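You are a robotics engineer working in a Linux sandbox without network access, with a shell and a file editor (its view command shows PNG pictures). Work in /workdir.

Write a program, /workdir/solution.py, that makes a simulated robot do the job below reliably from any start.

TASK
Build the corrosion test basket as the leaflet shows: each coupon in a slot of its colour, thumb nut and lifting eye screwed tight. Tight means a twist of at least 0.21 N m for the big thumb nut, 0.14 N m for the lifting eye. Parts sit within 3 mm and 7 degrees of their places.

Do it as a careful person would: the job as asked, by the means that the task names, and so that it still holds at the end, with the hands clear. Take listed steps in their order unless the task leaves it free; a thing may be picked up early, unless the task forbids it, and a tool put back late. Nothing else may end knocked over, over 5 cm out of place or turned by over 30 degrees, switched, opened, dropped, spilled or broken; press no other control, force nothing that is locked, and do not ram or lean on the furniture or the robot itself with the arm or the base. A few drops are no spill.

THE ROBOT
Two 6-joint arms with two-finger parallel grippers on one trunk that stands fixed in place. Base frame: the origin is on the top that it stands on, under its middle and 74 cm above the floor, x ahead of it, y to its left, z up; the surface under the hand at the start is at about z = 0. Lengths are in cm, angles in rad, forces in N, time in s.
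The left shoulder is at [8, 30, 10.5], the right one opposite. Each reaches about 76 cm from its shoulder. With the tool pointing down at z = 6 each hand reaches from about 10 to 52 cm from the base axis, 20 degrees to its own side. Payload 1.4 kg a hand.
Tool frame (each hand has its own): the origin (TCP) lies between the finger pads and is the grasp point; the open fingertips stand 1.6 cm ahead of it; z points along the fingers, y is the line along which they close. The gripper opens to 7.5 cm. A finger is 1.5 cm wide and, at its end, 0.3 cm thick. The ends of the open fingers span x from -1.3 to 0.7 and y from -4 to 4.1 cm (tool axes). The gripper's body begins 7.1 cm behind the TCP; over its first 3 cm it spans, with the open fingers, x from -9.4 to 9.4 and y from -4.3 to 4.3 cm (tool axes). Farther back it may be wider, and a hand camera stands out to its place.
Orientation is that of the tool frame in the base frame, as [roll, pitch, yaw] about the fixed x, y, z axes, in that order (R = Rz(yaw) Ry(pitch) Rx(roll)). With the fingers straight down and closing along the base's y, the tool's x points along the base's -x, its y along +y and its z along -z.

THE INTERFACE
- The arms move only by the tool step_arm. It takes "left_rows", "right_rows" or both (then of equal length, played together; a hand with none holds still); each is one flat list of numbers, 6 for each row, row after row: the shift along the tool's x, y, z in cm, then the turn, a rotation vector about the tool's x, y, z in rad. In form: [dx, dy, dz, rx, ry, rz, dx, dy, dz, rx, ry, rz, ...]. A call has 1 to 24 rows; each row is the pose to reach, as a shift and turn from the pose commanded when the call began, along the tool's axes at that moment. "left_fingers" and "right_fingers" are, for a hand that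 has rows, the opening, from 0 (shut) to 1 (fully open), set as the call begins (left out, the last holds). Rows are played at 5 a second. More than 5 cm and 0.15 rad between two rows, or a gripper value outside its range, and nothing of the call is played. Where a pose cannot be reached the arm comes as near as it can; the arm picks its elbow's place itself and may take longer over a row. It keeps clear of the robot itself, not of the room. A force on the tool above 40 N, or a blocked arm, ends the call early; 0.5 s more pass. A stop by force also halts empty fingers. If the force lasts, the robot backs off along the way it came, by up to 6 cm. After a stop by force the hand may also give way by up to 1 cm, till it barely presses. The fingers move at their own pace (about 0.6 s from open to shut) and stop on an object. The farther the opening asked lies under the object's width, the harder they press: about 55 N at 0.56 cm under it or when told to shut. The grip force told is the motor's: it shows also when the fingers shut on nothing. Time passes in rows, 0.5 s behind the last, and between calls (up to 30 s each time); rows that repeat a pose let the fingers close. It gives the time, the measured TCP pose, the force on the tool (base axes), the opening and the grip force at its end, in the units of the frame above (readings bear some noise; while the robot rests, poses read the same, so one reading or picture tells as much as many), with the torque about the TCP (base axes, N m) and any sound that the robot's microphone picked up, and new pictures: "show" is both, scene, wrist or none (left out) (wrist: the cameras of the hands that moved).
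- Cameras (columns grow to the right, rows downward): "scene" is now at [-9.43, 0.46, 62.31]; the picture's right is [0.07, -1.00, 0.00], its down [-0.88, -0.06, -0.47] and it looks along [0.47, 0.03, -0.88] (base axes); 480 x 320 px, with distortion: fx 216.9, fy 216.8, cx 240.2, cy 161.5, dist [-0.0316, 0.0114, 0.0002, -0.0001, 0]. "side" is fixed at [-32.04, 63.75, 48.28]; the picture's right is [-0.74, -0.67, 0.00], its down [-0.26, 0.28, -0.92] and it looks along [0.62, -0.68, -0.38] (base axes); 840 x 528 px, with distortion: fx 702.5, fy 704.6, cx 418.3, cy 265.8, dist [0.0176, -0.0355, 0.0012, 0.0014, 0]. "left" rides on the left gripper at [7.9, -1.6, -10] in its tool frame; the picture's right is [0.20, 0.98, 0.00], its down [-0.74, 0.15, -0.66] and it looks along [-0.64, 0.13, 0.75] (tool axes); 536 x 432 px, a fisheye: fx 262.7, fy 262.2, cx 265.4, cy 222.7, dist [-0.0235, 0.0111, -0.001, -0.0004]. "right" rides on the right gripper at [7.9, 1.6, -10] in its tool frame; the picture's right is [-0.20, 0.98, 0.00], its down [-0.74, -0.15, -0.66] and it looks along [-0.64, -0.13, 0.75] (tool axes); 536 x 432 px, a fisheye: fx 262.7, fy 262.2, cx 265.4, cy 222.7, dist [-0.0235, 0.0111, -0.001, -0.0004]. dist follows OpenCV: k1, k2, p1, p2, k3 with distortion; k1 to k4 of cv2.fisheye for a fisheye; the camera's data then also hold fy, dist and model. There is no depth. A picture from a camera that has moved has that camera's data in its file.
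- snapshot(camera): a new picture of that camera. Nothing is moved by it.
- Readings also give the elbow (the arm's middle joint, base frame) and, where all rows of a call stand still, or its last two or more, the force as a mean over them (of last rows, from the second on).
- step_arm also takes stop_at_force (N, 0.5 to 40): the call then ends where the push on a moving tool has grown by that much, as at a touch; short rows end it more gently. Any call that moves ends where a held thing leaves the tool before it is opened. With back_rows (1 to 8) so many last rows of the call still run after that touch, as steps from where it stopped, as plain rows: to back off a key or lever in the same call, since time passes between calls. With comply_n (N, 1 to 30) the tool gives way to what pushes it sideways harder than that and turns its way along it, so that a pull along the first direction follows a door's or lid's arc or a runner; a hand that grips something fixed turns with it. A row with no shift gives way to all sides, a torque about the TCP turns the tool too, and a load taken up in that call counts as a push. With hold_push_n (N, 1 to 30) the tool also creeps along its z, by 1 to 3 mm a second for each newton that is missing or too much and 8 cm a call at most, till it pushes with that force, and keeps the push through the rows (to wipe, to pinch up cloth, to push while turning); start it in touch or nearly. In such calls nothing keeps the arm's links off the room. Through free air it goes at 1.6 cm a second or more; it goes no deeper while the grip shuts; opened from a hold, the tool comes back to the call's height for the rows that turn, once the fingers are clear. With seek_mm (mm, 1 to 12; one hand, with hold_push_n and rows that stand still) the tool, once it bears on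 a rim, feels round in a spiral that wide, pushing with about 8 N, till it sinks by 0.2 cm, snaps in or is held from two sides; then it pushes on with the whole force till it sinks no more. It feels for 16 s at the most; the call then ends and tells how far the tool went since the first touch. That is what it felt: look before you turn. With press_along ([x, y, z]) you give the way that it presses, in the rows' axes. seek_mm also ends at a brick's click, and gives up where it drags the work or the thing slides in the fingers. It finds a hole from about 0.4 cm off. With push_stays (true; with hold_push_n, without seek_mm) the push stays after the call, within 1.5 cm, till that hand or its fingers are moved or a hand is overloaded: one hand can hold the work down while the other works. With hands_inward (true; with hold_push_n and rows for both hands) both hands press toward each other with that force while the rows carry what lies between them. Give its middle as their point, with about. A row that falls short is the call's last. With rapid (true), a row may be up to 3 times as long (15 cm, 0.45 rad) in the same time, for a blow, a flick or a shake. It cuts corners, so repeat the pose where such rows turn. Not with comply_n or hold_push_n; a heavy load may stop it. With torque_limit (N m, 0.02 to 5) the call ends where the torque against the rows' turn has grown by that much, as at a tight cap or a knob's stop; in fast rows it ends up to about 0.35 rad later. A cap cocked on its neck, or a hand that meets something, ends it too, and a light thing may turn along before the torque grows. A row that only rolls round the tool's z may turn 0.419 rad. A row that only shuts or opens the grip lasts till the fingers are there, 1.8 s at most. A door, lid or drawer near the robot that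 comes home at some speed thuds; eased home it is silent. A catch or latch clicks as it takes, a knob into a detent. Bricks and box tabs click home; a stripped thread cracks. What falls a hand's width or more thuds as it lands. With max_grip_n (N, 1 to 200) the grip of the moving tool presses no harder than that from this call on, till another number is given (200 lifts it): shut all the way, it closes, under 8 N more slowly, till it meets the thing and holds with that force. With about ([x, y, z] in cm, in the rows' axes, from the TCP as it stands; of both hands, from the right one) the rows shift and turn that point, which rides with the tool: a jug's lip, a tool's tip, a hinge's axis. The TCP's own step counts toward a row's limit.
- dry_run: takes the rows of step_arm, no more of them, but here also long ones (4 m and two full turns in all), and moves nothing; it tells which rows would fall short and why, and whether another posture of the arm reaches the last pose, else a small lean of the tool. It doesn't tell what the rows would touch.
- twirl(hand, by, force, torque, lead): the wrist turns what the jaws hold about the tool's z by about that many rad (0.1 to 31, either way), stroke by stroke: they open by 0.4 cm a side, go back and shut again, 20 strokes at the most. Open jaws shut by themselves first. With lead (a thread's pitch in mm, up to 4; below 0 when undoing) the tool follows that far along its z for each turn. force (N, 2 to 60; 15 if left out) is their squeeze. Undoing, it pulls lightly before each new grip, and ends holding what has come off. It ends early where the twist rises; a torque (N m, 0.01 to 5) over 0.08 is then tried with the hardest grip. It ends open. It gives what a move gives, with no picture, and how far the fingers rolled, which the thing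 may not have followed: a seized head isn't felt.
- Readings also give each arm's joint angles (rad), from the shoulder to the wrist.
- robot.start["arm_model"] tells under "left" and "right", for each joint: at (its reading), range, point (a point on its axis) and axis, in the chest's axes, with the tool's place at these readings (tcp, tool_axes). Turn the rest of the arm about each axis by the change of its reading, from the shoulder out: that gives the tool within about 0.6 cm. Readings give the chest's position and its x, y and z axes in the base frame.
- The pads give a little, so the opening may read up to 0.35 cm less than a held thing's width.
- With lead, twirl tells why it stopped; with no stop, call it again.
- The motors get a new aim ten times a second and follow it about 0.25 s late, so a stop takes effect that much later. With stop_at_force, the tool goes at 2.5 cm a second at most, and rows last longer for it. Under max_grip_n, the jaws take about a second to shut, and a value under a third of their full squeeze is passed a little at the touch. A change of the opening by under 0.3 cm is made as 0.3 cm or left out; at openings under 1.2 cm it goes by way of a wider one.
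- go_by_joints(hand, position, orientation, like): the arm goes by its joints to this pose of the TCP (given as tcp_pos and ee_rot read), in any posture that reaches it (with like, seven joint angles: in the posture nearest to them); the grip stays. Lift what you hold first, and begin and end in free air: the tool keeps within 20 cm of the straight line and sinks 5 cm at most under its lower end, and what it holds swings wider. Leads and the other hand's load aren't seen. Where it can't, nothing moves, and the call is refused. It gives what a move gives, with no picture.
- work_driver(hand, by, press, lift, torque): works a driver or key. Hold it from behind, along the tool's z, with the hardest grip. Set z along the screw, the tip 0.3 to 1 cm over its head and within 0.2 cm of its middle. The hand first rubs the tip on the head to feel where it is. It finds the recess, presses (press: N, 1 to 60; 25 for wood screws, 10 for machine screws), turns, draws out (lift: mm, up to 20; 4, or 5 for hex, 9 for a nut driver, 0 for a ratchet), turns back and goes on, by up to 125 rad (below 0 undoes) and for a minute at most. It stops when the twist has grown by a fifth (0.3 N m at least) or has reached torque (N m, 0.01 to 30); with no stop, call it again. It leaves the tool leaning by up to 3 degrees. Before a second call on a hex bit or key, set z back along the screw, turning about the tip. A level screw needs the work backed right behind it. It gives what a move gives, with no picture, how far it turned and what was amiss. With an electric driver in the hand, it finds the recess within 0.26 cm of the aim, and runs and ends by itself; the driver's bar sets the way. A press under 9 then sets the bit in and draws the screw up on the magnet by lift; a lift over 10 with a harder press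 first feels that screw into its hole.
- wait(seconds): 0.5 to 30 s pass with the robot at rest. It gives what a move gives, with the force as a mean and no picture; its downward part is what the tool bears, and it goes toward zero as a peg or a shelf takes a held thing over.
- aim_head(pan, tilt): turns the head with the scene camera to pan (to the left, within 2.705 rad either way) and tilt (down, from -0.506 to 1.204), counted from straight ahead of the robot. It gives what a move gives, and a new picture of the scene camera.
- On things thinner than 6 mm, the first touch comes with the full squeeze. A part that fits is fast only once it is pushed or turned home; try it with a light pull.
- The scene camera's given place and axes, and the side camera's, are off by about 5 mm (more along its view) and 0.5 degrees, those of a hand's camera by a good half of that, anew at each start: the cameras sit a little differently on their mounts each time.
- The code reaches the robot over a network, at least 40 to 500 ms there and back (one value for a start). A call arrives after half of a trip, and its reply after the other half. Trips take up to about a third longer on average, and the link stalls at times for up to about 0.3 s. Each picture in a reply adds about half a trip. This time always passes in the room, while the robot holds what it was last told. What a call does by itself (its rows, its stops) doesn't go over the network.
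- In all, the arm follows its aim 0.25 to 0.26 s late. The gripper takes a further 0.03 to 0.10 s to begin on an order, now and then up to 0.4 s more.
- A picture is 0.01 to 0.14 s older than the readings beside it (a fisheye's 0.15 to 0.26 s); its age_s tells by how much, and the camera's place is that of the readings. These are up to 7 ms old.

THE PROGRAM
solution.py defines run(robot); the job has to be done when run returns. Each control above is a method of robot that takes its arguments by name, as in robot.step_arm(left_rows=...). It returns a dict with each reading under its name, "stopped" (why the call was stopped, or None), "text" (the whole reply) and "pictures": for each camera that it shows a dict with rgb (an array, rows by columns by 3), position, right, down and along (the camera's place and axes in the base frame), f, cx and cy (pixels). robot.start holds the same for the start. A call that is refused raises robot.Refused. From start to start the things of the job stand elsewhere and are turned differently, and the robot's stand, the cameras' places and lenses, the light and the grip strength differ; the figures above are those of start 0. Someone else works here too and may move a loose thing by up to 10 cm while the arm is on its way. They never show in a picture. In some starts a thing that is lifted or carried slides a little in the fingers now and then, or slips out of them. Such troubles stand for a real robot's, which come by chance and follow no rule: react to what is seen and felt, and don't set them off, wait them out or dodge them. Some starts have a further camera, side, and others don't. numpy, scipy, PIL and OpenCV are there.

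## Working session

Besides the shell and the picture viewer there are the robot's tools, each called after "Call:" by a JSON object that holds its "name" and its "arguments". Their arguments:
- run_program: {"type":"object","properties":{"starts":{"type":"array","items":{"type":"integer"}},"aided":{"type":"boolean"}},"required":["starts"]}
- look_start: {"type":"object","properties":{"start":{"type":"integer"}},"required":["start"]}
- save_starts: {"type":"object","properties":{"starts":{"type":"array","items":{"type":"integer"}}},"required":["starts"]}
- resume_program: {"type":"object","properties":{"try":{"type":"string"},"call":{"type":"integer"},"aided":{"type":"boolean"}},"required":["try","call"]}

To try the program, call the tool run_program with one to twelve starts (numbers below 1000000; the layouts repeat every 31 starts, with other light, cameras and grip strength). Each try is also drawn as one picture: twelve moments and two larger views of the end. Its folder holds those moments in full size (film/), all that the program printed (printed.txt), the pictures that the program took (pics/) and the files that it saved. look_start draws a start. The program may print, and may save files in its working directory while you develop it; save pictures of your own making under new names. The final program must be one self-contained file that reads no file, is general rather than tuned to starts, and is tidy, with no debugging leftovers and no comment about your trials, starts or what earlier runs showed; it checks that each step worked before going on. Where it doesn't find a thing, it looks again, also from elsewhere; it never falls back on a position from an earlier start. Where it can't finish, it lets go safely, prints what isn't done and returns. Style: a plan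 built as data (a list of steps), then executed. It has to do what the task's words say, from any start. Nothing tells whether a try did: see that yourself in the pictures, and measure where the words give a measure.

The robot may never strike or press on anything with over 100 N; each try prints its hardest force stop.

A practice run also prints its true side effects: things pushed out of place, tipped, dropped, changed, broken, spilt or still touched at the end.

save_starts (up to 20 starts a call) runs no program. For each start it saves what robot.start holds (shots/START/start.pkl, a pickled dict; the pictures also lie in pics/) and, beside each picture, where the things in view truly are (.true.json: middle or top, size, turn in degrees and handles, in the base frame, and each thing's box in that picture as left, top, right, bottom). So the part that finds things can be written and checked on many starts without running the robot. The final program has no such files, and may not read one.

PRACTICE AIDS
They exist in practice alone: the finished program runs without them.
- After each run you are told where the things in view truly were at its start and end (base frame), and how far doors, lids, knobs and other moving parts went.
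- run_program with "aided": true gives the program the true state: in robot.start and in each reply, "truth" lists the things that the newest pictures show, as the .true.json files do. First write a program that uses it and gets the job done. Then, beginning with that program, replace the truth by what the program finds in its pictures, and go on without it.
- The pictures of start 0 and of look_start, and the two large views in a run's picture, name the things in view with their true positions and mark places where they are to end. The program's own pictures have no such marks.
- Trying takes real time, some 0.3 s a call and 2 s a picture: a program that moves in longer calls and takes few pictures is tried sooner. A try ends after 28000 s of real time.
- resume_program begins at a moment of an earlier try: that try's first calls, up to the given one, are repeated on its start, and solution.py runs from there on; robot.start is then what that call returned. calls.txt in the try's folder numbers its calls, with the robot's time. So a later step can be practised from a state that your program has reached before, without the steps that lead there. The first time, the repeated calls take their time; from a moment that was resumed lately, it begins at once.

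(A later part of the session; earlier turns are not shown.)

```bash
cd /workdir && cat src/a_geom.py src/b_kin.py src/g_bench.py
```

```text
"""Builds the corrosion test basket.

The job is the list PLAN at the end of this file; a Builder carries out its steps and checks each one. Things are found
by their colours and measured by fitting their edges in the hands' pictures, from which the arms' errors are learnt too.
"""

import cv2
import numpy as np
from scipy.spatial import ConvexHull
from scipy.spatial.transform import Rotation

# ---------------------------------------------------------------- geometry
# Lengths are in cm, angles in rad; a pose is a 4 x 4 matrix.

PI = np.pi
DEG = PI / 180
UP = np.array([0.0, 0.0, 1.0])


def pose(xyz=(0, 0, 0), rotvec=(0, 0, 0)):
    T = np.eye(4)
    T[:3, :3] = cv2.Rodrigues(np.array(rotvec, float))[0]
    T[:3, 3] = xyz
    return T


def at(x, y, z=0.0, yaw=0.0):
    return pose((x, y, z), (0, 0, yaw))


def inv(T):
    out = np.eye(4)
    out[:3, :3] = T[:3, :3].T
    out[:3, 3] = -T[:3, :3].T @ T[:3, 3]
    return out


def apply(T, points):
    return np.asarray(points, float) @ T[:3, :3].T + T[:3, 3]


def twist(T):
    """Shift and rotation vector of a pose; the inverse of pose()."""
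    return np.r_[T[:3, 3], Rotation.from_matrix(T[:3, :3]).as_rotvec()]


def moved(T, shift):
    return pose(shift) @ T


def between(A, B, share):
    step = twist(inv(A) @ B) * share
    return A @ pose(step[:3], step[3:])


def yaw_of(T):
    return np.arctan2(T[1, 0], T[0, 0])


def closing_yaw(T):
    """The yaw of a tool pose, told by the line along which its fingers close."""
    return np.arctan2(-T[0, 1], T[1, 1])


def tilt_of(T):
    return np.arccos(np.clip(T[2, 2], -1, 1))


def wrap(angle, period=2 * PI):
    return (angle + period / 2) % period - period / 2


def polar(radius, angle, z=0.0):
    return np.array([radius * np.cos(angle), radius * np.sin(angle), z])


def norm(v):
    return float(np.linalg.norm(v))


def end_for_end(height):
    """The turn that swaps the ends of something upright."""
    return pose(height * UP, (0, PI, 0))


def tool(xyz, yaw, lean=0.0):
    """Tool pose with its camera looking toward yaw and its fingers leaning that way from straight down."""
    return at(*xyz, yaw) @ pose(rotvec=(0, PI - lean, 0))


# ---------------------------------------------------------------- the arms' build
# Joint angles here: turn, shoulder, elbow, wrist pitch, wrist swing, roll.

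SHOULDERS = {"left": np.array([6.0, 30.0, 10.5]), "right": np.array([6.0, -30.0, 10.5])}
UPPER_ARM, FOREARM, FOREARM_BEND, WRIST = 26.4, np.hypot(24.5, 6.0), np.arctan2(6.0, 24.5), 7.4
WRIST_TO_TCP = np.array([4.4, 0.0, 16.63])
POINT_DOWN = np.diag([-1.0, 1.0, -1.0])
JOINT_LOW = np.array([-2.4, -1.0, 0.5, -1.536, -1.45, -2.059])
JOINT_HIGH = np.array([2.4, 2.0, 3.0, 1.536, 1.45, 2.059])
JOINT_LEVERS = np.array([45, 45, 40, 25, 20, 14])


def forward(side, q):
    """Tool pose of joint angles q, or a stack of poses of a stack of angles."""
    turn, shoulder, elbow, wrist, swing, roll = np.asarray(q, float).T
    pitch = shoulder + elbow + wrist - PI
    fore = shoulder + elbow - FOREARM_BEND
    out = 2 + UPPER_ARM * np.sin(shoulder) + FOREARM * np.sin(fore) - WRIST * np.sin(pitch)
    up = UPPER_ARM * np.cos(shoulder) + FOREARM * np.cos(fore) - WRIST * np.cos(pitch)
    R = Rotation.from_euler("ZYX", np.stack([turn, pitch, swing], -1)).as_matrix()
    R = R @ Rotation.from_rotvec(roll[..., None] * UP).as_matrix() @ POINT_DOWN
    T = np.zeros(R.shape[:-2] + (4, 4))
    T[..., :3, :3], T[..., 3, 3] = R, 1
    T[..., :3, 3] = SHOULDERS[side] + np.stack([out * np.cos(turn), out * np.sin(turn), up], -1) + R @ WRIST_TO_TCP
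    return T


def inverse(side, T):
    """Joint angles of a tool pose or a stack of them, limits aside. Beyond its length the arm is stretched out."""
    x, y, z = np.moveaxis(T[..., :3, 3] - T[..., :3, :3] @ WRIST_TO_TCP - SHOULDERS[side], -1, 0)
    turn = np.arctan2(y, x)
    M, c, s = T[..., :3, :3] @ POINT_DOWN, np.cos(turn)[..., None], np.sin(turn)[..., None]
    ahead, aside = c * M[..., 0, :] + s * M[..., 1, :], c * M[..., 1, :] - s * M[..., 0, :]
    pitch, roll = np.arctan2(ahead[..., 2], M[..., 2, 2]), np.arctan2(aside[..., 0], aside[..., 1])
    swing = np.arcsin(np.clip(-aside[..., 2], -1, 1))
    out, up = np.hypot(x, y) - 2 + WRIST * np.sin(pitch), z + WRIST * np.cos(pitch)
    span = np.hypot(out, up)
    corner = lambda a, b, opposite: np.arccos(np.clip((a * a + b * b - opposite ** 2) / (2 * a * b), -1, 1))
    shoulder = np.arctan2(out, up) - corner(UPPER_ARM, span, FOREARM)
    elbow = PI + FOREARM_BEND - corner(UPPER_ARM, FOREARM, span)
    return np.stack([turn, shoulder, elbow, PI + pitch - shoulder - elbow, swing, roll], -1)


def heading(side, place):
    """The direction from a shoulder to a place."""
    return np.arctan2(place[1] - SHOULDERS[side][1], place[0] - SHOULDERS[side][0])


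def gravity_torques(q):
    """Rough weight moments (N m) about the shoulder, the elbow and the wrist."""
    upper = UPPER_ARM * np.sin(q[..., 1])
    fore = FOREARM * np.sin(q[..., 1] + q[..., 2] - FOREARM_BEND)
    hand = 10 * np.sin(q[..., 1] + q[..., 2] + q[..., 3])
    return 0.098 * np.stack([3.2 * upper + 1.95 * fore + hand, 1.95 * fore + hand, hand], -1)


# One finger, with y counted from its pad: the outline that its camera sees, its convex pieces, and balls that fill it.
FINGER_OUTLINE = np.array([[0.647, 2.097, -4.467], [0.648, 0.753, -1.238], [0.654, 0.271, 1.449],
                           [0.616, 0.02, 1.51], [-0.588, -0.033, 1.341], [-4.179, 0.164, -2.624]])
FINGER_KNEE = [(0.68, 0.05, -1.3), (0.68, 0.78, -1.3), (-3.1, 0.05, -1.3), (-3.1, 0.6, -1.3)]
FINGER_PIECES = [FINGER_KNEE + [(0.68, 0, 1.55), (-0.5, 0, 1.55), (0.68, 0.28, 1.55), (-0.5, 0.28, 1.55)],
                 FINGER_KNEE + [(0.9, 0.3, -7.2), (0.8, 2.9, -6), (0.9, 2.8, -7.2), (-9, 0.3, -6), (-9, 1.5, -6)]]
FINGER_BALLS = np.array(
    [(0.5, 0.14, 1.42, 0.18), (-0.3, 0.14, 1.42, 0.18), (0.4, 0.22, 0.7, 0.26), (-0.9, 0.22, 0.7, 0.24)]
    + [(x, 0.28, -0.1, 0.3) for x in (0.4, -0.6, -1.6)] + [(x, 0.38, -1.2, 0.4) for x in (0.3, -0.6, -1.6, -2.6)]
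    + [(x, 0.6, -2.3, 0.6) for x in (0.1, -1.1, -2.3, -3.4)] + [(x, 0.9, -3.7, 0.85) for x in (-0.1, -1.7, -3.3, -4.8)]
    + [(x, 1.35, -5.6, 1.3) for x in (-0.5, -2.5, -4.5)] + [(x, 0.9, -5.5, 0.9) for x in (-6.4, -8, -9.6)])
# The rail, the motors, the camera's stalk and the camera of the right hand.
BODY_BALLS = np.array(
    [(x, y, -8.3, 1.25) for x in (-0.4, -2.6, -5.4, -8.2) for y in (-3.8, -1.9, 0, 1.9, 3.8)]
    + [(-4.4, 0, z, 3.3) for z in (-11.5, -14.5, -17.5)] + [(-4.4, 0, -22, 4.5)]
    + [(x, 0.6 + 0.12 * x, -12.4 + 0.12 * x, 0.7) for x in (-0.5, 1, 2.5, 4, 5.5)] + [(8.6, 1.75, -10.9, 1.9)])


def finger_balls(gap):
    finger = FINGER_BALLS + [0, gap / 2, 0, 0]
    return np.r_[finger, finger * [1, -1, 1, 1]]


def hand_balls(side, gap):
    return np.r_[finger_balls(gap), BODY_BALLS * [1, 1 if side == "right" else -1, 1, 1]]


# ---------------------------------------------------------------- what is on the bench

RACK_SEATS = {
    **{f"coupon {i + 1}": ("coupon", at(4.2 * i - 10.5, 3.0, 0.4, PI / 2)) for i in range(6)},
    **{f"guard rod {i + 1}": ("guard", at(2.1 + 4.2 * i, -3.2, 0.4)) for i in range(3)},
    "washer": ("washer", at(-10.5, -3.2, 2.8)),
}
BENCH_TOP = (*cylinder(200, -5, 0), 0)
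MAST = [(*cylinder(5.4, 0, 5.5), 0), (*cylinder(4.4, 0, 12), 0), (*cylinder(3.2, 0, 60, -1.0), 0)]
# The bases of the mast and of the arms, as they show in pictures.
BASES = [(*cylinder(4.8, 0, 4.0), 0), (*cylinder(3.0, 0, 10, -0.8), 0)] + [
    row for x, y, _ in SHOULDERS.values()
    for row in ((*cylinder(5.0, 0, 15, x, y), 0), (x, y, 3.7, 10.1, 0, 0, 0.4, 0))]
# What stands on the bench besides the parts is low; farther ahead stand leaflets, which are taller and lean back.
CLUTTER_HEIGHT, LEAFLETS_FROM, LEAFLET_HEIGHT, LEAFLET_LEAN = 17.0, 42.0, 30.0, 0.4
PARKED = np.array([1.5, 0.0, 1.35, 1.3, 0, 0])
UPPER_ARMS = {side: (*cylinder(3.8, 0, 42, x, y + 2 * np.sign(y)), 0) for side, (x, y, _) in SHOULDERS.items()}
# An arm balks where its hand comes within 1 or 2 cm of these blocks.
KEEP_OFF = [row for x, y, _ in SHOULDERS.values()
            for row in ((*cylinder(5.0, 0, 15, x, y), 0), (x, y, 0, 8, 2.7, 0, 4, 0))]
MARGINS = (3.0, 2.2, 1.2, 0.7, 0.3)


class Bench:
    """The arms, the things as last seen, and ways to move among them."""

    def __init__(self, robot):
        self.robot = robot
        self.calibration = Calibration()
        self.arms = {side: Arm(robot, side, self.calibration) for side in SHOULDERS}
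        self.things = {}
        self.clutter = np.full(MAP.shape[:2], 99.0)
        self.random = np.random.default_rng(0)

    def add(self, name, T):
        """Notes a thing that rests on the bench, roughly in the pose T."""
        thing = self.things[name] = self.things.get(name) or Thing(name, name, T)
        thing.local, thing.bearer, thing.sighted = T, None, False
        thing.posture = inv(at(*thing.middle[:2], 0, yaw_of(T))) @ T
        if name in Calibration.LANDMARKS:
            self.calibration.put(name, T)
        if name == "rack" and "washer" not in self.things:
            self.things.update({part: Thing(part, kind, seat, thing) for part, (kind, seat) in RACK_SEATS.items()})
        return thing

    def borne_by(self, bearer):
        return [thing for thing in self.things.values() if thing.bearer is bearer]

    def held(self):
        return next((thing for thing in self.things.values() if thing.held), None)

    def family(self, thing):
        return [thing] + [member for child in self.borne_by(thing) for member in self.family(child)]

    def load_of(self, arm):
        return [member for held in self.borne_by(arm) for member in self.family(held)]

    def obstacles(self, arm=None, but=()):
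        """The blocks that are in the way, with the parked arm if they are asked for the other one."""
        standing = [thing for thing in self.things.values() if thing not in but and thing.root.bearer is None]
        parked = [(*cylinder(7.5, 0, 42, x, y), 0) for side, (x, y, _) in SHOULDERS.items() if arm and side != arm.side]
        fixed = [BENCH_TOP] + MAST + BASES + KEEP_OFF + parked
        return np.array(fixed + [row for thing in standing for row in thing.blocks()])

    def balls(self, arm, gap):
        """The hand and what it holds as balls in the tool's axes."""
        balls = [hand_balls(arm.side, gap)]
        for thing in self.load_of(arm):
            own = thing.balls()
            balls.append(np.c_[apply(inv(arm.pose) @ thing.pose, own[:, :3]), own[:, 3]])
        return np.concatenate(balls)

    def room(self, poses, balls, blocks):
        """For each pose, how far each ball stays from the blocks and the clutter."""
        points = balls[:, :3] @ np.swapaxes(poses[:, :3, :3], 1, 2) + poses[:, None, :3, 3]
        low, high = points.min((0, 1)) - 5, points.max((0, 1)) + 5
        size = blocks[:, 2:5].sum(1)[:, None]
        near = ((blocks[:, :2] + size > low[:2]) & (blocks[:, :2] - size < high[:2])).all(1) & (blocks[:, 6] > low[2])
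        x, y, z = np.moveaxis(points, -1, 0)
        footing = np.stack([np.clip(LEAFLETS_FROM, x - LEAFLET_LEAN * np.abs(z), x), y], -1)
        above = z - np.where(x > LEAFLETS_FROM, LEAFLET_HEIGHT, CLUTTER_HEIGHT)
        free = np.hypot(self.clutter[cells_of(footing)], np.maximum(above, 0))
        if near.any():
            free = np.minimum(free, distances(points.astype(np.float32), blocks[near].astype(np.float32)).min(2))
        return free - balls[:, 3]

    def leeway(self, poses, balls):
        """For each pose, less than 1 where the hand comes so near an arm's base that its arm may balk."""
        points = balls[:, :3] @ np.swapaxes(poses[:, :3, :3], 1, 2) + poses[:, None, :3, 3]
        room = distances(points.astype(np.float32), np.array(KEEP_OFF, np.float32)).min(2) - balls[:, 3]
        return np.interp(room.min(1), (0, 2.2, 4), (0.1, 0.5, 1))

    def route(self, arm, goal, gap, margin):
        """Joint angles to pass on the way to the tool pose goal: straight there, or by way of places higher up.

        The way keeps the margin from everything, except near its ends. None if there is no such way."""
        balls, blocks = self.balls(arm, gap), self.obstacles(arm)
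        first, last = arm.joints, arm.solve(goal)
        ends = forward(arm.side, [first, last])
        room = self.room(ends, balls, blocks)

        def free(a, b):
            count = int(norm((b - a) * JOINT_LEVERS) / 1.0) + 2
            poses = forward(arm.side, np.linspace(a, b, count))
            away = np.linalg.norm(poses[:, None, :3, 3] - ends[:, :3, 3], axis=2)
            needed = np.minimum(margin, (np.minimum(room, 1.0).min(1) - 0.2 + 0.09 * margin * away).min(1))
            return all((self.room(poses[i::4], balls, blocks).min(1) >= needed[i::4]).all()
                       for i in range(min(4, count)))

        def above(T, q, rise):
            for lean in (0, 10, 20, 30, 45, 60):
                raised = moved(T, rise * UP)
                raised[:3, :3] = pose(rotvec=polar(lean * DEG, q[0] - PI / 2))[:3, :3] @ T[:3, :3]
                if arm.slack(raised) > 0.05:
                    return [inverse(arm.side, raised)]
            return []

        def anywhere(q):
            turn = q[0] + self.random.normal(0, 0.3)
            place = SHOULDERS[arm.side] + polar(self.random.uniform(18, 42), turn, self.random.uniform(4, 20))
            T = tool(place, turn + self.random.uniform(-1, 1), self.random.uniform(0.3, 0.9))
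            return [inverse(arm.side, T)] if arm.slack(T) > 0.05 else []

        if free(first, last):
            return [last]
        outs, ins = [first], [last]
        for rise in (2, 4, 7, 11, 16, 22) + (None,) * 60:
            for near, far, T in ((outs, ins, ends[0]), (ins, outs, ends[1])):
                for q in above(T, near[0], rise) if rise else anywhere(near[0]):
                    parent = next((way for way in near if free(way[-6:], q)), None)
                    if parent is None:
                        continue
                    near.append(np.r_[parent, q])
                    for other in far:
                        if free(q, other[-6:]):
                            a, b = (near[-1], other) if near is outs else (other, near[-1])
                            return list(a.reshape(-1, 6)[1:]) + list(b.reshape(-1, 6)[::-1])
        return None

    def make_way_for(self, arm):
        for other in self.arms.values():
            if other is not arm:
                self.park(other)

    def go(self, arm, goal, opening=None):
        """Brings the tool to the pose goal, clear of everything, with the other arm out of the way."""
        self.make_way_for(arm)
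        self.travel(arm, goal, opening)

    def travel(self, arm, goal, opening=None, widest=2.2):
        routes = (self.route(arm, goal, max(arm.gap, opening or 0), margin) for margin in MARGINS if margin <= widest)
        route, path, last = next(filter(None, routes), None), [], arm.joints
        if route is None:
            arm.shunned.append(arm.reading_for(arm.solve(goal)))
            raise Trouble(f"the {arm.side} arm finds no free way")
        for q in route:
            count = int(norm((q - last) * JOINT_LEVERS) / (3.0 if arm.load > 8 else 5.5)) + 2
            path += list(last + np.outer(0.5 - 0.5 * np.cos(np.arange(1, count + 1) * PI / count), q - last))
            last = q
        arm.parked = False
        arm.follow(np.array(path), opening=opening)

    def approach(self, arm, goal):
        """A short move, in a straight line if nothing is in the way."""
        self.make_way_for(arm)
        start = arm.pose
        poses = np.array([between(start, goal, share) for share in np.linspace(0, 1, 12)])
        if arm.slack(poses).min() > 0 and self.room(poses, self.balls(arm, arm.gap), self.obstacles(arm)).min() > 0.1:
            if norm(goal[:3, 3] - start[:3, 3]) > 1.5:
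                arm.straight(goal)
        else:
            self.travel(arm, goal, widest=1.2)

    def withdraw(self, arm, T, rise):
        """Takes the open fingers off what they held at the tool pose T: upward, or backward if that is freer."""
        balls, blocks, options = self.balls(arm, arm.gap), self.obstacles(arm), []
        for way in (UP, UP - T[:3, 2], -T[:3, 2], -T[:3, 2] * [1, 1, 0] + 0.01 * UP):
            poses = np.array([moved(T, way / norm(way) * far) for far in np.linspace(0.3, rise, 8)])
            poses = poses[np.cumprod(arm.slack(poses) > 0) > 0]
            if len(poses):
                room = self.room(poses, balls, blocks).min(1)
                merit = min(room.min(), 0.25) * 10 + min(room[-1], 1.0) + len(poses) / 8 - 0.05 * len(options)
                options.append((merit, poses[-1]))
        if options:
            arm.straight(max(options, key=lambda option: option[0])[1], T, pace=0.8)

    def park(self, arm):
        if not arm.parked:
            self.travel(arm, forward(arm.side, PARKED * [1 if arm.side == "left" else -1, 1, 1, 1, 1, 1]), widest=3.0)
            arm.parked = True
```

```bash
cd /workdir && cat src/i_sight.py src/k_job.py
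```

```text
# ---------------------------------------------------------------- seeing

OUTLOOKS = [("right", 45, -14), ("right", 24, -12), ("left", 22, -15), ("left", 24, 12), ("left", 45, 14),
            ("right", 22, 15)]
# How far a part may be shifted in its seat, and by how many degrees it may lean there.
PLAY_IN = {"rack": (0.4, 8), "carrier": (0.1, 4)}


class Eyes:
    """Finds things in the pictures and keeps the bench's notes up to date."""

    def __init__(self, bench):
        self.bench = bench

    def survey(self, arm=None):
        """The colours in a new picture of the head's camera, or of an open hand's."""
        survey = Survey(arm.look() if arm else View(self.bench.robot.snapshot(camera="scene")["pictures"]["scene"]))
        survey.explain(BASES + [UPPER_ARMS[side] for side, other in self.bench.arms.items() if other.parked])
        if arm:
            for way in (1, -1):
                outline = [(x, way * y, z) for y in (3.4, 6.2) for x, z in ((1, 2), (-1, 2), (1, -7), (-10, -7))]
                survey.cover(apply(arm.pose, outline))
            survey.colours[int(0.6 * len(survey.colours)):] = Survey.NAMES.index("known")
        return survey

    def outlooks(self):
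        """Surveys of the bench: from the head, then from the hands where they are empty."""
        bench = self.bench
        for arm in bench.arms.values():
            bench.park(arm)
        bench.robot.aim_head(pan=0.0, tilt=1.1)
        yield self.survey()
        for side, x, y in OUTLOOKS:
            arm = bench.arms[side]
            if not bench.borne_by(arm):
                bench.go(arm, tool((x, y, 0), heading(side, (x, y)), 0.55) @ at(0, 0, -23), Arm.OPEN)
                yield self.survey(arm)

    def single_out(self, survey, thing, margin):
        """Leaves out of a survey what might be taken for this small part."""
        for other in self.bench.things.values():
            if other is not thing and COLOURS[other.kind]:
                survey.explain(other.blocks(), margin, COLOURS[thing.kind] - COLOURS[other.kind])
        survey.ignore_wide(thing.middle, 4.8)
        return survey

    def screens(self, arm, but):
        """The solids that may hide something from the arm's camera."""
        others = [thing for thing in self.bench.things.values() if thing not in but]
        return [solid_at(arm.pose, solid) for solid in hand_solids(arm.gap)] \
            + [solid for thing in others for solid in thing.solids(thing.pose)]

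    @staticmethod
    def model(frame, shown, members=()):
        """The edges of the shown things in the axes of frame; each of the members may hide them."""
        poses = {thing: inv(frame) @ thing.pose for thing in [*shown, *members]}
        solids = {thing: thing.solids(poses[thing]) for thing in members}

        def edges(eye):
            rows = []
            for thing in shown:
                own = placed(poses[thing], thing.edges(apply(inv(poses[thing]), eye)))
                others = [solid for other in members if other is not thing for solid in solids[other]]
                rows.append(own[~hidden(eye, own[:, :3] + 0.12 * UP, others, 0.08)])
            return np.concatenate(rows)
        return edges

    def find_mount(self, arm, view):
        """Finds the camera's place on the hand from the outline of the open fingers."""
        calibration, edges = self.bench.calibration, finger_edges(arm.gap)
        predict = lambda state: inv(arm.mount @ calibration.mount_error(arm.side, state))
        spread, reaches = [0.3] * 3 + [0.004] * 3, (9, 7, 5, 3, 2, 1.5, 1.5)
        found = fit(view, lambda eye: edges, view.pose @ predict(None), spread, (), reaches)
        noise = np.diag(np.square([0.02, 0.01, 0.03, 0.003, 0.003, 0.003]))
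        return found.share > 0.7 and calibration.update(predict, calibration.slots[arm.side][9:],
                                                        inv(view.pose) @ found.pose, found.information, noise)

    def spread(self, arm, T=None, landmark=None):
        """How far something at T, or a landmark, may seem to lie off, by what the calibration does not know."""
        calibration = self.bench.calibration
        slots = np.r_[calibration.slots[arm.side], calibration.slots.get(landmark, ())].astype(int)
        predict = lambda state: inv(arm.camera(state)) @ (calibration.landmark(landmark, state) if landmark else T)
        J = calibration.jacobian(predict, slots)
        return np.sqrt(np.diag(J @ calibration.covariance @ J.T + 4 * calibration.PLAY))

    def sight(self, arm, view, thing, in_passing=False):
        """Fits a landmark with what it bears, and lets the calibration learn from it."""
        calibration, name, family = self.bench.calibration, thing.name, self.bench.family(thing)
        shown = [member for member in family if name == "rack" or member.kind in Calibration.LANDMARKS]
        model, screens = self.model(thing.pose, shown, family), self.screens(arm, family)
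        spread = self.spread(arm, landmark=name)
        heights = np.array([0, -1, 1, -2, 2]) * max(spread[2], 0.2)
        guesses, span = [calibration.landmark(name) @ at(0, 0, z) for z in heights], max(2.5 * spread[:2].max(), 0.8)
        if in_passing and (span > 2.5 or len(visible_edges(view, model, guesses[0], screens)) < 60):
            return False
        loose, step = np.maximum(spread, [0.5, 0.5, 0.25, 0, 0, 0.05]), max(0.12, span / 18)
        reaches = (3, 2, 1.5, 1.5) if spread[3:].max() < 0.012 else (8, 6, 5, 4, 3, 2, 1.5, 1.5)
        if not thing.sighted and name == "rack":
            guesses = [guess @ at(0, 0, 0, yaw * DEG + half)
                       for guess in guesses for yaw in (-4, 0, 4) for half in (0, PI)]
        elif not thing.sighted:
            def round_edges(eye):
                edges = model(eye)
                return edges[np.abs(np.linalg.norm(edges[:, :2], axis=1) - 3.5) > 2.05]
            turn = 55 if len(family) > 1 else 180
            guess = search(view, round_edges, guesses, span, step, screens)
            rough = fit(view, round_edges, guess, loose, screens, reaches)
            guesses, span = [rough.pose @ at(0, 0, 0, yaw) for yaw in np.arange(-turn, turn, 2.5) * DEG], 0.0
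        found = fit(view, model, search(view, model, guesses, span, step, screens), loose, screens, reaches)
        yaw_known = thing.sighted or found.information[5, 5] >= 1e4
        if found.share < (0.75 if in_passing else 0.6) or found.count < 25 or not yaw_known:
            return False
        seen = inv(view.pose) @ found.pose
        learn = lambda: calibration.update(lambda state: inv(arm.camera(state)) @ calibration.landmark(name, state),
                                           np.r_[calibration.slots[arm.side], calibration.slots[name]],
                                           seen, found.information / (4 if in_passing else 1), calibration.PLAY)
        if not (thing.sighted and learn()):
            if in_passing:
                return False
            calibration.put(name, found.pose, (2.0, 2.0, 0.3))
            level = abs(found.pose[2, 3]) < 1.0 and tilt_of(found.pose) < 2.5 * DEG
            if not (learn() or level and found.share > 0.8):
                return False
        for landmark in self.bench.borne_by(None):
            if landmark.name in Calibration.LANDMARKS:
                landmark.local = calibration.landmark(landmark.name)
        view.pose = arm.camera()
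        if not in_passing:
            thing.local, thing.sighted = view.pose @ seen, True
        return True

    def look(self, arm, but):
        """A picture of the arm's camera; the calibration learns from the landmarks that it shows besides this thing."""
        view = arm.look()
        for thing in self.bench.borne_by(None):
            if thing.name in Calibration.LANDMARKS and thing.sighted and thing is not but.root \
                    and norm(thing.middle - view.pose[:3, 3]) < 38:
                self.sight(arm, view, thing, in_passing=True)
        return view

    def spot(self, arm, view, thing):
        """Fits a small part on the bench; a guard rod that lies, both ways round."""
        frame, screens, lying = thing.pose @ inv(thing.posture), self.screens(arm, [thing]), thing.lying
        frame, options = at(*frame[:2, 3], 0, yaw_of(frame)), []
        spread = [1, 1, self.spread(arm, frame)[2], 0.005, 0.005, 0.2 if lying else 0.01]
        any_way = thing.kind == "eye" and not thing.sighted
        yaws = np.arange(0, 360, 12) if any_way else (0, -3, 3, -6, 6) if lying else (0,)
        guesses, two_ways = [frame @ at(0, 0, 0, yaw * DEG) for yaw in yaws], lying and thing.kind == "guard"
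        edges = LYING_EDGES.get(thing.kind, thing.edges) if lying else thing.edges
        for posture in [thing.posture, thing.posture @ end_for_end(thing.shape[-1][-1])][:1 + two_ways]:
            model = lambda eye: placed(posture, edges(apply(inv(posture), eye)))
            guess = search(view, model, guesses, 2.0 if thing.sighted else 3.5, 0.15, screens)
            options.append((fit(view, model, guess, spread, screens), posture))
        found, posture = max(options, key=lambda option: option[0].count)
        if found.share < (0.4 if thing.kind in LYING_EDGES else 0.55) or found.count < 15:
            return False
        thing.local, thing.posture, thing.sighted = at(*found.pose[:3, 3], yaw_of(found.pose)) @ posture, posture, True
        return True

    def variants(self, frame, thing):
        """The thing's edges as they are lit on the bench, and, less to be trusted, against any background."""
        lit = self.model(frame, [thing])
        return (lit, 0.0), (lambda eye: np.maximum(lit(eye), [-np.inf] * 9 + [1]), 0.1)

    def refine(self, arm, view, thing):
        """Whether a part is seen where it is to sit on another."""
        screens, spread = self.screens(arm, [thing]), [0.08, 0.08, 0.1, 0.02, 0.02, 0.05]
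        yaws, least = (np.array([0, 15, -15, 30, 45]) * DEG, 0.35) if thing.kind == "eye" else ((0.0,), 0.48)
        for yaw in yaws:
            for model, doubt in self.variants(thing.pose, thing):
                guess = thing.pose @ at(0, 0, 0, yaw)
                if thing.bearer.kind in PLAY_IN:
                    span, most = PLAY_IN[thing.bearer.kind]
                    leaning = [guess @ pose(rotvec=(tilt * DEG, 0, 0)) for tilt in range(-most, most + 1, 2)]
                    guess = search(view, model, leaning, span, 0.1, screens)
                found = fit(view, model, guess, spread, screens, (3, 2, 1.5, 1.5))
                if found.share - doubt > least and found.count >= 8:
                    return True
        return False

    def in_hand(self, arm, view, thing):
        """Fits a held part, which may have slid or swivelled between the fingers."""
        frame, screens = arm.pose @ pose(PAD), self.screens(arm, [thing])
        swivelled, options = [frame @ pose(rotvec=(0, angle * DEG, 0)) for angle in range(-15, 16, 3)], []
        sunk = [moved(frame, -depth * UP) for depth in np.arange(-0.2, 1.45, 0.05)]
        for model, handicap in self.variants(frame, thing):
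            slid = search(view, model, swivelled, 0.9, 0.1, screens, frame[:3, [0, 2]].T)
            for guess, doubt in ((frame, 0.0), (search(view, model, sunk, 0.0, 1.0, screens), 0.05), (slid, 0.22)):
                found = fit(view, model, guess, [0.15, 0.05, 0.08, 0.01, 0.025, 0.015], screens, (4, 3, 2, 1.5, 1.5))
                options.append((found.share * (found.count >= 8) - doubt - handicap, found.pose))
        share, T = max(options, key=lambda option: option[0])
        if share > 0.4:
            thing.local = inv(arm.pose) @ T @ inv(frame) @ thing.pose
        return share > 0.4

    def see(self, arm, view, thing):
        """Fits a thing wherever it is noted to be; False if it is not there."""
        if thing.bearer is arm:
            return self.in_hand(arm, view, thing)
        if thing.bearer is not None:
            return self.see(arm, view, thing.root) and self.refine(arm, view, thing)
        return self.sight(arm, view, thing) if thing.name in Calibration.LANDMARKS else self.spot(arm, view, thing)

    def tints(self, arm, view, thing):
        """Redness and greenness of the carrier's six slot marks or the rack's six coupons; NaN for one not seen."""
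        if thing.kind == "carrier":
            marks = [(x, y, 1.82) for x in np.linspace(2.9, 4.3, 5) for y in (-0.56, 0.56)]
            patches = [(thing, apply(thing.pose @ at(0, 0, 0, i * PI / 3), marks)) for i in range(6)]
        else:
            face = [(x, 0, z) for x in (-0.5, 0, 0.5) for z in np.linspace(3.5, 6.5, 5)]
            patches = [(part, apply(part.pose, face)) for part in self.bench.borne_by(thing) if part.kind == "coupon"]
        tints = np.full((6, 2), np.nan)
        for i, (part, points) in enumerate(patches):
            uv = view.project(points)
            clear = view.inside(uv) & ~hidden(view.pose[:3, 3], points, self.screens(arm, [part]), 0.1)
            if clear.sum() >= 3:
                red, green, blue = np.log(np.maximum(np.median(view.sample(uv[clear]), 0), 0) + 4)
                tints[i] = red - blue, green - blue
        return tints
# ---------------------------------------------------------------- the plan

class Step:
    """One thing to do. seat is the part's place on the part that it goes on.

    It meets its guide at depth above the seat, and a pin or the rods' tips at catch above it."""

    def __init__(self, action, part, on=None, seat=None, depth=0.0, catch=0.0, torque=None):
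        self.action, self.part, self.on, self.seat = action, part, on, seat
        self.depth, self.catch, self.torque = depth, catch, torque


PLAN = [
    Step("calibrate", "cameras"),
    Step("find", "parts"),
    Step("stand", "foot"),
    Step("fit", "carrier", "foot", at(0, 0, 1.5), depth=13.3, catch=1.5),
    Step("fit", "sleeve", "foot", at(0, 0, 5.1), depth=9.7),
    *[Step("fit", f"coupon {i + 1}", "carrier", at(*polar(SLOT_RADIUS, i * PI / 3, 0.4), i * PI / 3), depth=1.4)
      for i in range(6)],
    *[Step("fit", f"guard rod {i + 1}", "carrier", at(*polar(HOLE_RADIUS, angle, 0.4)), depth=1.4)
      for i, angle in enumerate(HOLE_ANGLES)],
    Step("fit", "keeper", "foot", at(0, 0, 9.1), depth=5.7, catch=0.9),
    Step("fit", "washer", "foot", at(0, 0, 11.5), depth=3.3),
    Step("fit", "nut", "foot", at(0, 0, 12.85), depth=1.95),
    Step("screw", "nut", "foot", at(0, 0, 12.0), depth=0.85, torque=0.21),
    Step("fit", "eye", "foot", at(0, 0, 14.1), depth=0.7),
    Step("screw", "eye", "foot", at(0, 0, 13.6), depth=0.5, torque=0.14),
]
CLEAR_HANDS = Step("finish", "hands")


def run(robot):
    builder, to_do = Builder(robot, PLAN), list(PLAN)
    try:
        while to_do:
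            builder.perform(to_do[0])
            del to_do[0]
        print("The basket is built, with the thumb nut and the lifting eye tight.")
    except Trouble as trouble:
        print(f"Stopped: {trouble}. Not done: " + ", ".join(f"{step.action} {step.part}" for step in to_do) + ".")
    try:
        builder.perform(CLEAR_HANDS)
    except Trouble as trouble:
        print(f"The hands are not clear: {trouble}.")
```

```bash
cd /workdir && cat src/j_skills.py
```

```text
# ---------------------------------------------------------------- handling the parts

# Places to try around a seat. They reach farther along x, the way in which a part can slide between the fingers.
PECKS = [AXIS] * 2 + sorted((polar(0.1 * np.sqrt(i), 2.4 * i) for i in range(2, 90)),
                            key=lambda place: np.hypot(place[0], 2 * place[1]))[:30]
PITCH, RACK_DEPTH = 0.125, 1.4
ATTEMPTS = 10
WIGGLES = np.array([0, 2, -2, 4, -4, 6, -6, 9, -9]) * DEG


class Builder:
    """Carries out the steps of the plan."""

    def __init__(self, robot, plan):
        self.bench, self.plan = Bench(robot), plan
        self.eyes, self.planner = Eyes(self.bench), Planner(self.bench)
        self.things, self.arms = self.bench.things, list(self.bench.arms.values())
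        self.backdrop = None

    # ------------------------------------------------------------ finding things

    def calibrate(self, step):
        """Finds how the cameras sit on the hands, and takes the arms out of the head's view."""
        for arm in self.arms:
            if not arm.parked:
                if not self.eyes.find_mount(arm, arm.look()):
                    self.eyes.find_mount(arm, arm.look())
                arm.follow(np.linspace(arm.joints, PARKED * [0, 1, 1, 1, 1, 1], 6)[1:])
                self.bench.park(arm)

    def find(self, step):
        """Finds everything, has a close look at it, and numbers the coupons like the slots of their colours."""
        self.survey([name for name in LOOKS if name not in self.things or not self.things[name].sighted])
        small = sorted(("sleeve", "nut", "eye"), key=lambda name: -self.things[name].middle[1])
        left = [name for name in small if self.things[name].middle[1] > 0]
        orders = {}
        for name in ["keeper", "carrier", "foot", *left, "rack", *small[len(left):]]:
            arm, view = self.locate(self.things[name])
            self.note_clutter()
            if name in ("carrier", "rack"):
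                orders[name] = self.sort_by_metal(arm, view, self.things[name])
        coupons = [thing for thing in self.things.values() if thing.kind == "coupon"]
        for slot, seat in zip(orders["carrier"], [coupons[i].local for i in orders["rack"]]):
            coupons[slot].local = seat
        for arm in sorted(self.arms, key=lambda arm: arm.parked):
            self.acquaint(arm)

    def acquaint(self, arm):
        """Has an arm look at the foot and the rack, if its calibration leaves their places open."""
        for name in ("foot", "rack"):
            if self.eyes.spread(arm, landmark=name)[:2].max() > 0.9:
                self.look_at(self.things[name], [arm])

    def note_clutter(self):
        """Takes for clutter whatever the head saw at first and no thing accounts for."""
        self.backdrop.explain(BASES + [row for thing in self.things.values() for row in thing.blocks()])
        self.bench.clutter = self.backdrop.clutter()

    def sort_by_metal(self, arm, view, thing):
        """The numbers of the two copper, the two brass and the two steel slots or coupons."""
        tints = self.eyes.tints(arm, view, thing)
        for arm, T in self.planner.viewpoints(thing, self.arms)[1:5] + [(None, None)]:
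            redness, greenness = tints.T
            by_redness = np.argsort(-redness)
            order = sorted(by_redness[:4], key=lambda i: greenness[i] - redness[i]) + list(by_redness[4:])
            distinct = -np.diff(redness[by_redness])[3] > 0.25 and np.diff((greenness - redness)[order])[1] > 0.08
            if distinct and np.isfinite(tints).all():
                return [int(i) for pair in np.reshape(order, (3, 2)) for i in sorted(pair)]
            if arm:
                self.bench.go(arm, T)
                view = self.eyes.look(arm, thing)
                if self.eyes.see(arm, view, thing):
                    fresh = self.eyes.tints(arm, view, thing)
                    tints = np.where(np.isnan(fresh), tints, fresh)
        raise Trouble(f"cannot tell the colours on the {thing.name}")

    def survey(self, names, doubted=()):
        """Finds these things roughly by their colours, less readily at the doubted places."""
        missing, best = list(names), {name: (0.2, None) for name in names}
        for number, survey in enumerate(self.eyes.outlooks()):
            known = [thing for thing in self.things.values() if thing.root.name not in missing]
            survey.explain([row for thing in known for row in thing.blocks()])
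            for name in list(missing):
                discs = [part for part in self.bench.family(self.things[name]) if part.kind in ("carrier", "keeper")] \
                    if name == "foot" and name in self.things else []
                for T, likeness in survey.candidates(name, max([part.middle[2] for part in discs], default=None)):
                    likeness *= 0.5 ** sum(norm(T[:2, 3] - place) < 2.5 for place in doubted)
                    if likeness > best[name][0]:
                        best[name] = likeness, T @ at(0, 0, 0, yaw_of(self.things[name].pose) if discs else 0)
                if best[name][1] is not None:
                    thing = self.bench.add(name, at_rest(name, best[name][1])[0])
                    survey.explain([row for member in self.bench.family(thing) for row in member.blocks()])
                if best[name][0] > 0.5:
                    missing.remove(name)
            if number == 0 and len(names) == len(LOOKS):
                self.backdrop = Survey(survey.view)
                self.note_clutter()
            if not missing:
                break
        lost = [name for name in names if best[name][1] is None]
        if lost:
            raise Trouble("cannot find the " + ", ".join(lost))

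    def look_at(self, thing, arms, tries=2):
        """Looks at a thing from above, and from elsewhere if it is not seen. Returns the arm and its view, or None."""
        for arm, T in self.planner.viewpoints(thing, arms)[:tries]:
            self.bench.go(arm, T, None if self.bench.borne_by(arm) else Arm.OPEN)
            view = self.eyes.look(arm, thing)
            if self.eyes.see(arm, view, thing):
                return arm, view
            if self.eyes.survey().is_bare(thing.middle):
                break
        return None

    def locate(self, thing):
        """Has a close look at a thing on the bench, and searches for it if it is not where it was."""
        doubted = []
        for attempt in range(5):
            if attempt and thing.kind in RESTS:
                return self.hunt(thing)
            if attempt:
                self.survey([thing.name], doubted[1:])
            seen = self.look_at(thing, self.arms)
            if seen:
                return seen
            doubted.append(thing.middle[:2])
        raise Trouble(f"cannot make out the {thing.name}")

    def seek(self, arm, thing):
        """Locates what an arm's camera has missed. If the other camera sees it unmoved, the arm calibrates again."""
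        before = thing.middle
        if self.locate(thing)[0] is not arm and norm(thing.middle - before) < 1.0:
            self.bench.calibration.doubt(arm.side)
            self.acquaint(arm)

    def inspect(self, thing, xy):
        """Looks at a place from two sides. Returns an arm and its view if the small part is there, however it lies."""
        flat = np.array([row for row in self.bench.obstacles(but=[thing]) if max(row[3:5]) > 5 and 0.5 < row[6] < 4])
        tops = [0.0, *flat[distances(np.r_[xy, 1.0], flat) < 4, 6]]
        self.bench.add(thing.name, at_rest(thing.kind, at(*xy, max(tops)))[0])
        surveys = []
        for arm, T in self.planner.viewpoints(thing, self.arms)[:2]:
            self.bench.go(arm, T, Arm.OPEN)
            surveys.append(self.eyes.single_out(self.eyes.survey(arm), thing, 0.25))
        T, match = Silhouettes(thing.kind, surveys).find(xy, tops, 4.0) if surveys else (None, 0.0)
        if match < 0.3:
            return None
        self.bench.add(thing.name, T)
        view = surveys[-1].view
        return (arm, view) if self.eyes.see(arm, view, thing) else self.look_at(thing, self.arms)

    def hunt(self, thing):
        """Searches the bench for a small part, by the patches of its colours. If that is in vain, its note stays."""
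        noted, last, tried = (thing.local, thing.bearer, thing.posture), thing.middle, []
        for number, survey in enumerate(self.eyes.outlooks()):
            self.eyes.single_out(survey, thing, 0.5)
            places = patches(survey, thing.kind, last, None if number else self.backdrop)[:2 if number else 3]
            for xy in places + [last[:2]]:
                if all(norm(xy - other) > 3 for other in tried):
                    tried.append(xy)
                    seen = self.inspect(thing, xy)
                    if seen:
                        return seen
                    thing.local, thing.bearer, thing.posture = noted
        raise Trouble(f"cannot find the {thing.name}")

    def review(self):
        """Finds again whatever has left its place on the bench."""
        scene = self.eyes.survey()
        gone = [thing for thing in self.bench.borne_by(None) if scene.is_bare(thing.middle)]
        large = [thing.name for thing in gone if thing.kind not in RESTS]
        if large:
            self.survey(large)
        for thing in gone:
            self.locate(thing)

    # ------------------------------------------------------------ taking and leaving

    def pick(self, thing, grip):
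        """Takes hold of a thing and lifts it, unless it turns out to be elsewhere."""
        arm, handle, planned = grip.arm, grip.handle, thing.pose
        arm.handle, rise = handle, 3.0 if thing.lying else handle.hover
        target = inv(grip.bearer.pose) @ grip.goal if grip.bearer else grip.goal
        self.bench.go(arm, moved(planned @ grip.hold, rise * UP), handle.width + 1.8)
        if not self.eyes.see(arm, self.eyes.look(arm, thing), thing.root):
            self.seek(arm, thing.root)
            return
        change = twist(inv(planned) @ thing.pose)
        if norm(change[:3]) > 1.2 or norm(change[3:]) > 0.2:
            return
        T = thing.pose @ grip.hold
        if not arm.aim_known:
            arm.settle(moved(T, rise * UP), PAD, 1.0)
        arm.straight(moved(T, handle.press * UP), moved(T, rise * UP), pace=0.8)
        arm.settle(moved(T, handle.press * UP), PAD, 0.15)
        if handle.press:
            arm.straight(moved(T, -handle.press * UP), moved(T, handle.press * UP), pace=0.3)
        arm.fingers(0, handle.squeeze, 5)
        thing.origin = thing.local if thing.bearer else thing.grounded, thing.bearer
        thing.target = target, grip.bearer
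        off = twist(inv(arm.pose) @ thing.pose @ grip.hold) * [1, 0, 1, 0, 1, 0]
        thing.local, thing.bearer, arm.load = pose(off[:3], off[3:]) @ inv(grip.hold), arm, handle.weight
        if not handle.fits(arm.gap):
            raise Trouble(f"the fingers missed the {thing.name}")
        arm.straight(moved(arm.pose, 3.0 * UP), pace=0.7)

    def check_hold(self, thing):
        """Makes sure that the hand still has the thing, and sees how. Returns the picture."""
        arm = thing.bearer
        view = arm.look()
        if not arm.handle.fits(arm.gap):
            raise Trouble(f"the {thing.name} has slipped out of the fingers")
        self.eyes.see(arm, view, thing)
        return view

    def let_go(self, thing):
        """Opens the fingers where the thing rests at its target, and backs away."""
        arm, handle, T = thing.bearer, thing.bearer.handle, thing.bearer.pose
        arm.load = 0.0
        arm.play([arm.command_for(arm.joints)[0]] * 2)
        arm.fingers(handle.width + 0.9, rows=2)
        thing.local, thing.bearer = thing.target
        self.bench.withdraw(arm, T, handle.hover)

    def put_down(self, thing):
        """Leaves a held thing at its target, which is a seat in the rack or a place on the bench."""
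        arm, (goal, bearer) = thing.bearer, thing.target
        if bearer:
            self.insert(thing, RACK_DEPTH)
            self.let_go(thing)
            return
        self.bench.go(arm, moved(goal, 3.0 * UP) @ inv(thing.local))
        self.check_hold(thing)
        T = goal @ inv(thing.local)
        arm.straight(moved(T, -0.25 * UP), moved(T, 3.0 * UP), pace=0.5)
        self.let_go(thing)
        self.locate(self.bench.add(thing.name, goal))

    def fetch(self, step):
        """Takes the step's part in a grip that suits its place, after putting it down more handily if need be."""
        thing, base = self.things[step.part], self.things[step.on]
        for _ in range(8):
            if thing.held and thing.target[1] is base:
                T = self.planner.as_held(thing, base.pose @ step.seat, step.depth + 0.8)
                if T is not None:
                    thing.target = inv(base.pose) @ T, base
                    return
                thing.target = thing.origin
            if thing.held:
                self.put_down(thing)
            self.review()
            grip = self.planner.choose(thing, Goal(base.pose @ step.seat, base, step.depth + 0.8))
            if not grip.merit:
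                self.locate(thing.root)
                raise Trouble(f"no grip suits the {thing.name}")
            self.pick(thing, grip)
        raise Trouble(f"cannot get hold of the {thing.name}")

    # ------------------------------------------------------------ putting together

    def take_aim(self, thing, depth):
        """Sees the held part and its place in one picture, and brings it over that place."""
        arm, (seat, base) = thing.bearer, thing.target
        before = base.pose
        for T in self.planner.aiming_poses(arm, thing, base.pose @ seat @ at(0, 0, depth))[:3]:
            self.bench.go(arm, T)
            if self.eyes.see(arm, self.check_hold(thing), base.root):
                break
        else:
            if not self.look_at(base.root, [arm]):
                self.seek(arm, base.root)
        if norm((base.pose - before)[:3, 3]) > 2.0:
            raise Trouble(f"the {base.name} has been moved")
        self.bench.approach(arm, base.pose @ seat @ at(0, 0, depth + 1.0) @ inv(thing.local))

    def push_to(self, arm, thing, seat, height, pace):
        """Lowers the held part along the upright of its seat; returns by how much it stays above that height."""
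        start, end = (seat @ at(0, 0, z) @ inv(thing.local) for z in (thing.height_over(seat), height))
        arm.straight(end, start, pace)
        return thing.height_over(seat) - height

    def enter(self, arm, thing, seat, height):
        """Holds the part just above the height at which it meets its guide, and tries whether it goes in.

        A hand that is held level gives way too easily to push the part down a chamfer, so it rubs it in."""
        T = seat @ at(0, 0, height + 0.35) @ inv(thing.local)
        arm.straight(T, pace=1.0)
        arm.settle(T, thing.local[:3, 3], 0.1)
        deep, least = (1.4, 0.62) if height > 3 else (1.0, 0.38)
        if self.push_to(arm, thing, seat, height - deep, 0.25) > deep - least and T[2, 2] > -0.7:
            arm.rub(moved(T, -(deep + 0.35) * UP))
        return thing.height_over(seat) < height - least

    def push_home(self, arm, thing, seat):
        """Whether the held part goes all the way down into its seat."""
        return self.push_to(arm, thing, seat, -0.45, 0.5) < 1.1

    def insert(self, thing, depth, catch=0.0):
        """Lowers the held part into its place; where it does not go in at once, tries a little to each side.

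        A part that meets the rim too early or too late has slid in the fingers."""
        arm, (seat, base), slid = thing.bearer, thing.target, False
        for attempt, peck in enumerate(PECKS):
            if attempt in (0, 1, 6, 18) or slid:
                self.take_aim(thing, depth)
            goal = moved(base.pose @ seat, apply(at(0, 0, 0, closing_yaw(arm.pose)), peck))
            entered = self.enter(arm, thing, goal, depth)
            if entered and depth > 3:
                return self.slide_down(arm, thing, goal, depth, catch)
            if entered and self.push_home(arm, thing, goal):
                return
            early = thing.height_over(goal) - depth
            slid = entered or 0.25 < early < 0.9
            if slid:
                thing.local = inv(arm.pose) @ moved(thing.pose, -early * UP)
            self.push_to(arm, thing, goal, depth + 0.8, 0.6)
        raise Trouble(f"the {thing.name} does not go into its place")

    def slide_down(self, arm, thing, seat, depth, catch):
        """Takes the held part down the rod. One that binds well down the rod slides home when the fingers ease."""
        for height in np.arange(depth - 3.5, catch + 0.9, -2.5):
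            short = self.push_to(arm, thing, seat, height, 0.8)
            if short > 1.0 and not catch and height + short < depth - 2.5:
                return
            if short > 1.0:
                raise Trouble(f"the {thing.name} sticks on the rod")
        if catch:
            seat = next((seat @ at(0, 0, 0, yaw) for yaw in WIGGLES
                         if self.enter(arm, thing, seat @ at(0, 0, 0, yaw), catch)), seat)
        if not self.push_home(arm, thing, seat) and catch:
            raise Trouble(f"the {thing.name} does not go home")

    def confirm(self, arm, thing):
        """Makes sure that the thing is in its place; every other time that it is not seen there, searches for it."""
        if not (self.eyes.see(arm, arm.look(), thing) or self.look_at(thing, [arm], 3)):
            thing.mishaps += 1
            if thing.kind in RESTS and thing.mishaps % 2 == 0:
                self.hunt(thing)
            raise Trouble(f"the {thing.name} is not seen in its place")

    def fit(self, step):
        """Puts a part in its place."""
        thing = self.things[step.part]
        if thing.bearer is not self.things[step.on]:
            self.fetch(step)
            self.insert(thing, step.depth, step.catch)
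            self.let_go(thing)
        self.confirm(min(self.arms, key=lambda arm: arm.parked), thing)

    def sweep(self, arm, frame, hold, start, end):
        """Takes the tool round the upright of frame, from one angle to another."""
        angles = np.linspace(start, end, int(abs(end - start) / 0.3) + 2)[1:]
        arm.follow([arm.solve(frame @ at(0, 0, 0, angle) @ hold) for angle in angles], rapid=True)

    def screw(self, step):
        """Screws the part down in half turns, with smaller steps as the twist rises, until it is well past tight."""
        thing, base = self.things[step.part], self.things[step.on]
        grip = self.planner.stroke(thing, base.pose @ step.seat)
        if not grip.merit:
            raise Trouble(f"no hand can turn the {thing.name}")
        arm, hold, facing = grip.arm, grip.hold, closing_yaw(grip.hold)
        arm.handle = grip.handle
        angle = wrap(yaw_of(inv(step.seat) @ thing.local) - facing, PI) if thing.kind == "eye" else PI / 2
        self.bench.go(arm, base.pose @ step.seat @ at(0, 0, 0, angle) @ hold, STROKE_GAP)
        if not self.eyes.see(arm, arm.look(), base):
            self.seek(arm, base)
            raise Trouble(f"the {base.name} is not where it was")
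        frame, torque, strained = base.pose @ step.seat, step.torque, 0.0
        arm.settle(frame @ at(0, 0, 0, angle) @ hold, PAD)
        for _ in range(int(2 * step.depth / PITCH) + 8):
            arm.fingers(0, 60, 3)
            while angle > 1e-6 - PI / 2:
                turn = min(PI / 6 if torque < 0.5 * step.torque else 0.14, angle + PI / 2)
                self.sweep(arm, frame, hold, angle, angle - turn)
                angle, torque = angle - turn, arm.twisting()
                thing.local = at(*thing.local[:3, 3], yaw_of(step.seat) + facing + angle)
                strained = (strained + turn) * (torque > 1.2 * step.torque)
                if strained > 0.2 and (torque > step.torque + 0.15 or strained > 1.0):
                    arm.fingers(STROKE_GAP, rows=2)
                    thing.local[:3, 3] = step.seat[:3, 3]
                    self.bench.withdraw(arm, arm.pose, 3.0)
                    base.sighted = False  # The twist may have turned it on the bench.
                    return self.confirm(arm, thing)
            arm.fingers(STROKE_GAP, rows=2)
            self.sweep(arm, frame, hold, angle, PI / 2)
            angle = PI / 2
        raise Trouble(f"the {thing.name} does not get tight")

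    def stand(self, step):
        """Stands the foot where the hands can work on it, after making room for it if need be."""
        foot, rest = self.things[step.part], self.plan[self.plan.index(step) + 1:]
        for attempt in range(8):
            thing = self.bench.held()
            if thing:
                self.put_down(thing)
            if thing is foot:
                return
            self.review()
            grip, cost = self.planner.station(rest)
            in_the_way = self.planner.clearing(rest) if cost > 20 and attempt < 4 else None
            if not in_the_way and not grip:
                return
            self.pick(*in_the_way or (foot, grip))
        raise Trouble("cannot get hold of the foot")

    # ------------------------------------------------------------ carrying out a step

    def recover(self, step):
        """Gets the hands clear after a mishap, and finds out what has become of the part that was held."""
        thing, arm = self.bench.held(), min(self.arms, key=lambda arm: arm.parked)
        places = [(local, bearer, bearer.pose @ local if bearer else local)
                  for local, bearer in ((thing.target, thing.origin) if thing else ())]
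        under = [place for place in places if norm((place[2] - thing.pose)[:2, 3]) < 3.0]
        if thing and arm.handle.fits(arm.gap):
            rise = places[0][2][2, 3] + step.depth + 1.0 - thing.pose[2, 3]
            if under and rise > 0:
                arm.straight(moved(arm.pose, rise * UP), pace=0.8)
            return
        if thing:
            fallen, arm.load = at_rest(thing.kind, at(*thing.middle[:2], 0, yaw_of(thing.pose)))[0], 0.0
            thing.local, thing.bearer = under[0][:2] if under else (fallen, None)
            thing.mishaps += 1
            if thing.bearer is None:
                self.bench.add(thing.name, thing.local)
        if arm.handle and not arm.parked:
            arm.fingers(max(arm.gap, arm.handle.width + 1.2))
            self.bench.withdraw(arm, arm.pose, arm.handle.hover)
        if thing and thing.kind in RESTS:
            if not (under and (thing.bearer is None or thing.mishaps % 2) and self.look_at(thing, [arm])):
                self.hunt(thing)
        elif thing and not (under and self.look_at(thing, [arm])):
            self.locate(self.bench.add(thing.name, fallen))

    def perform(self, step):
        """Carries out a step, and tries again after a mishap."""
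        for attempt in range(ATTEMPTS):
            try:
                if attempt:
                    self.recover(step)
                return getattr(self, step.action)(step)
            except Trouble:
                if attempt == ATTEMPTS - 1:
                    raise

    def finish(self, step):
        """Puts back whatever is still held, and takes both hands away."""
        thing = self.bench.held()
        if thing:
            thing.target = thing.origin
            self.put_down(thing)
        for arm in self.arms:
            self.bench.park(arm)
```

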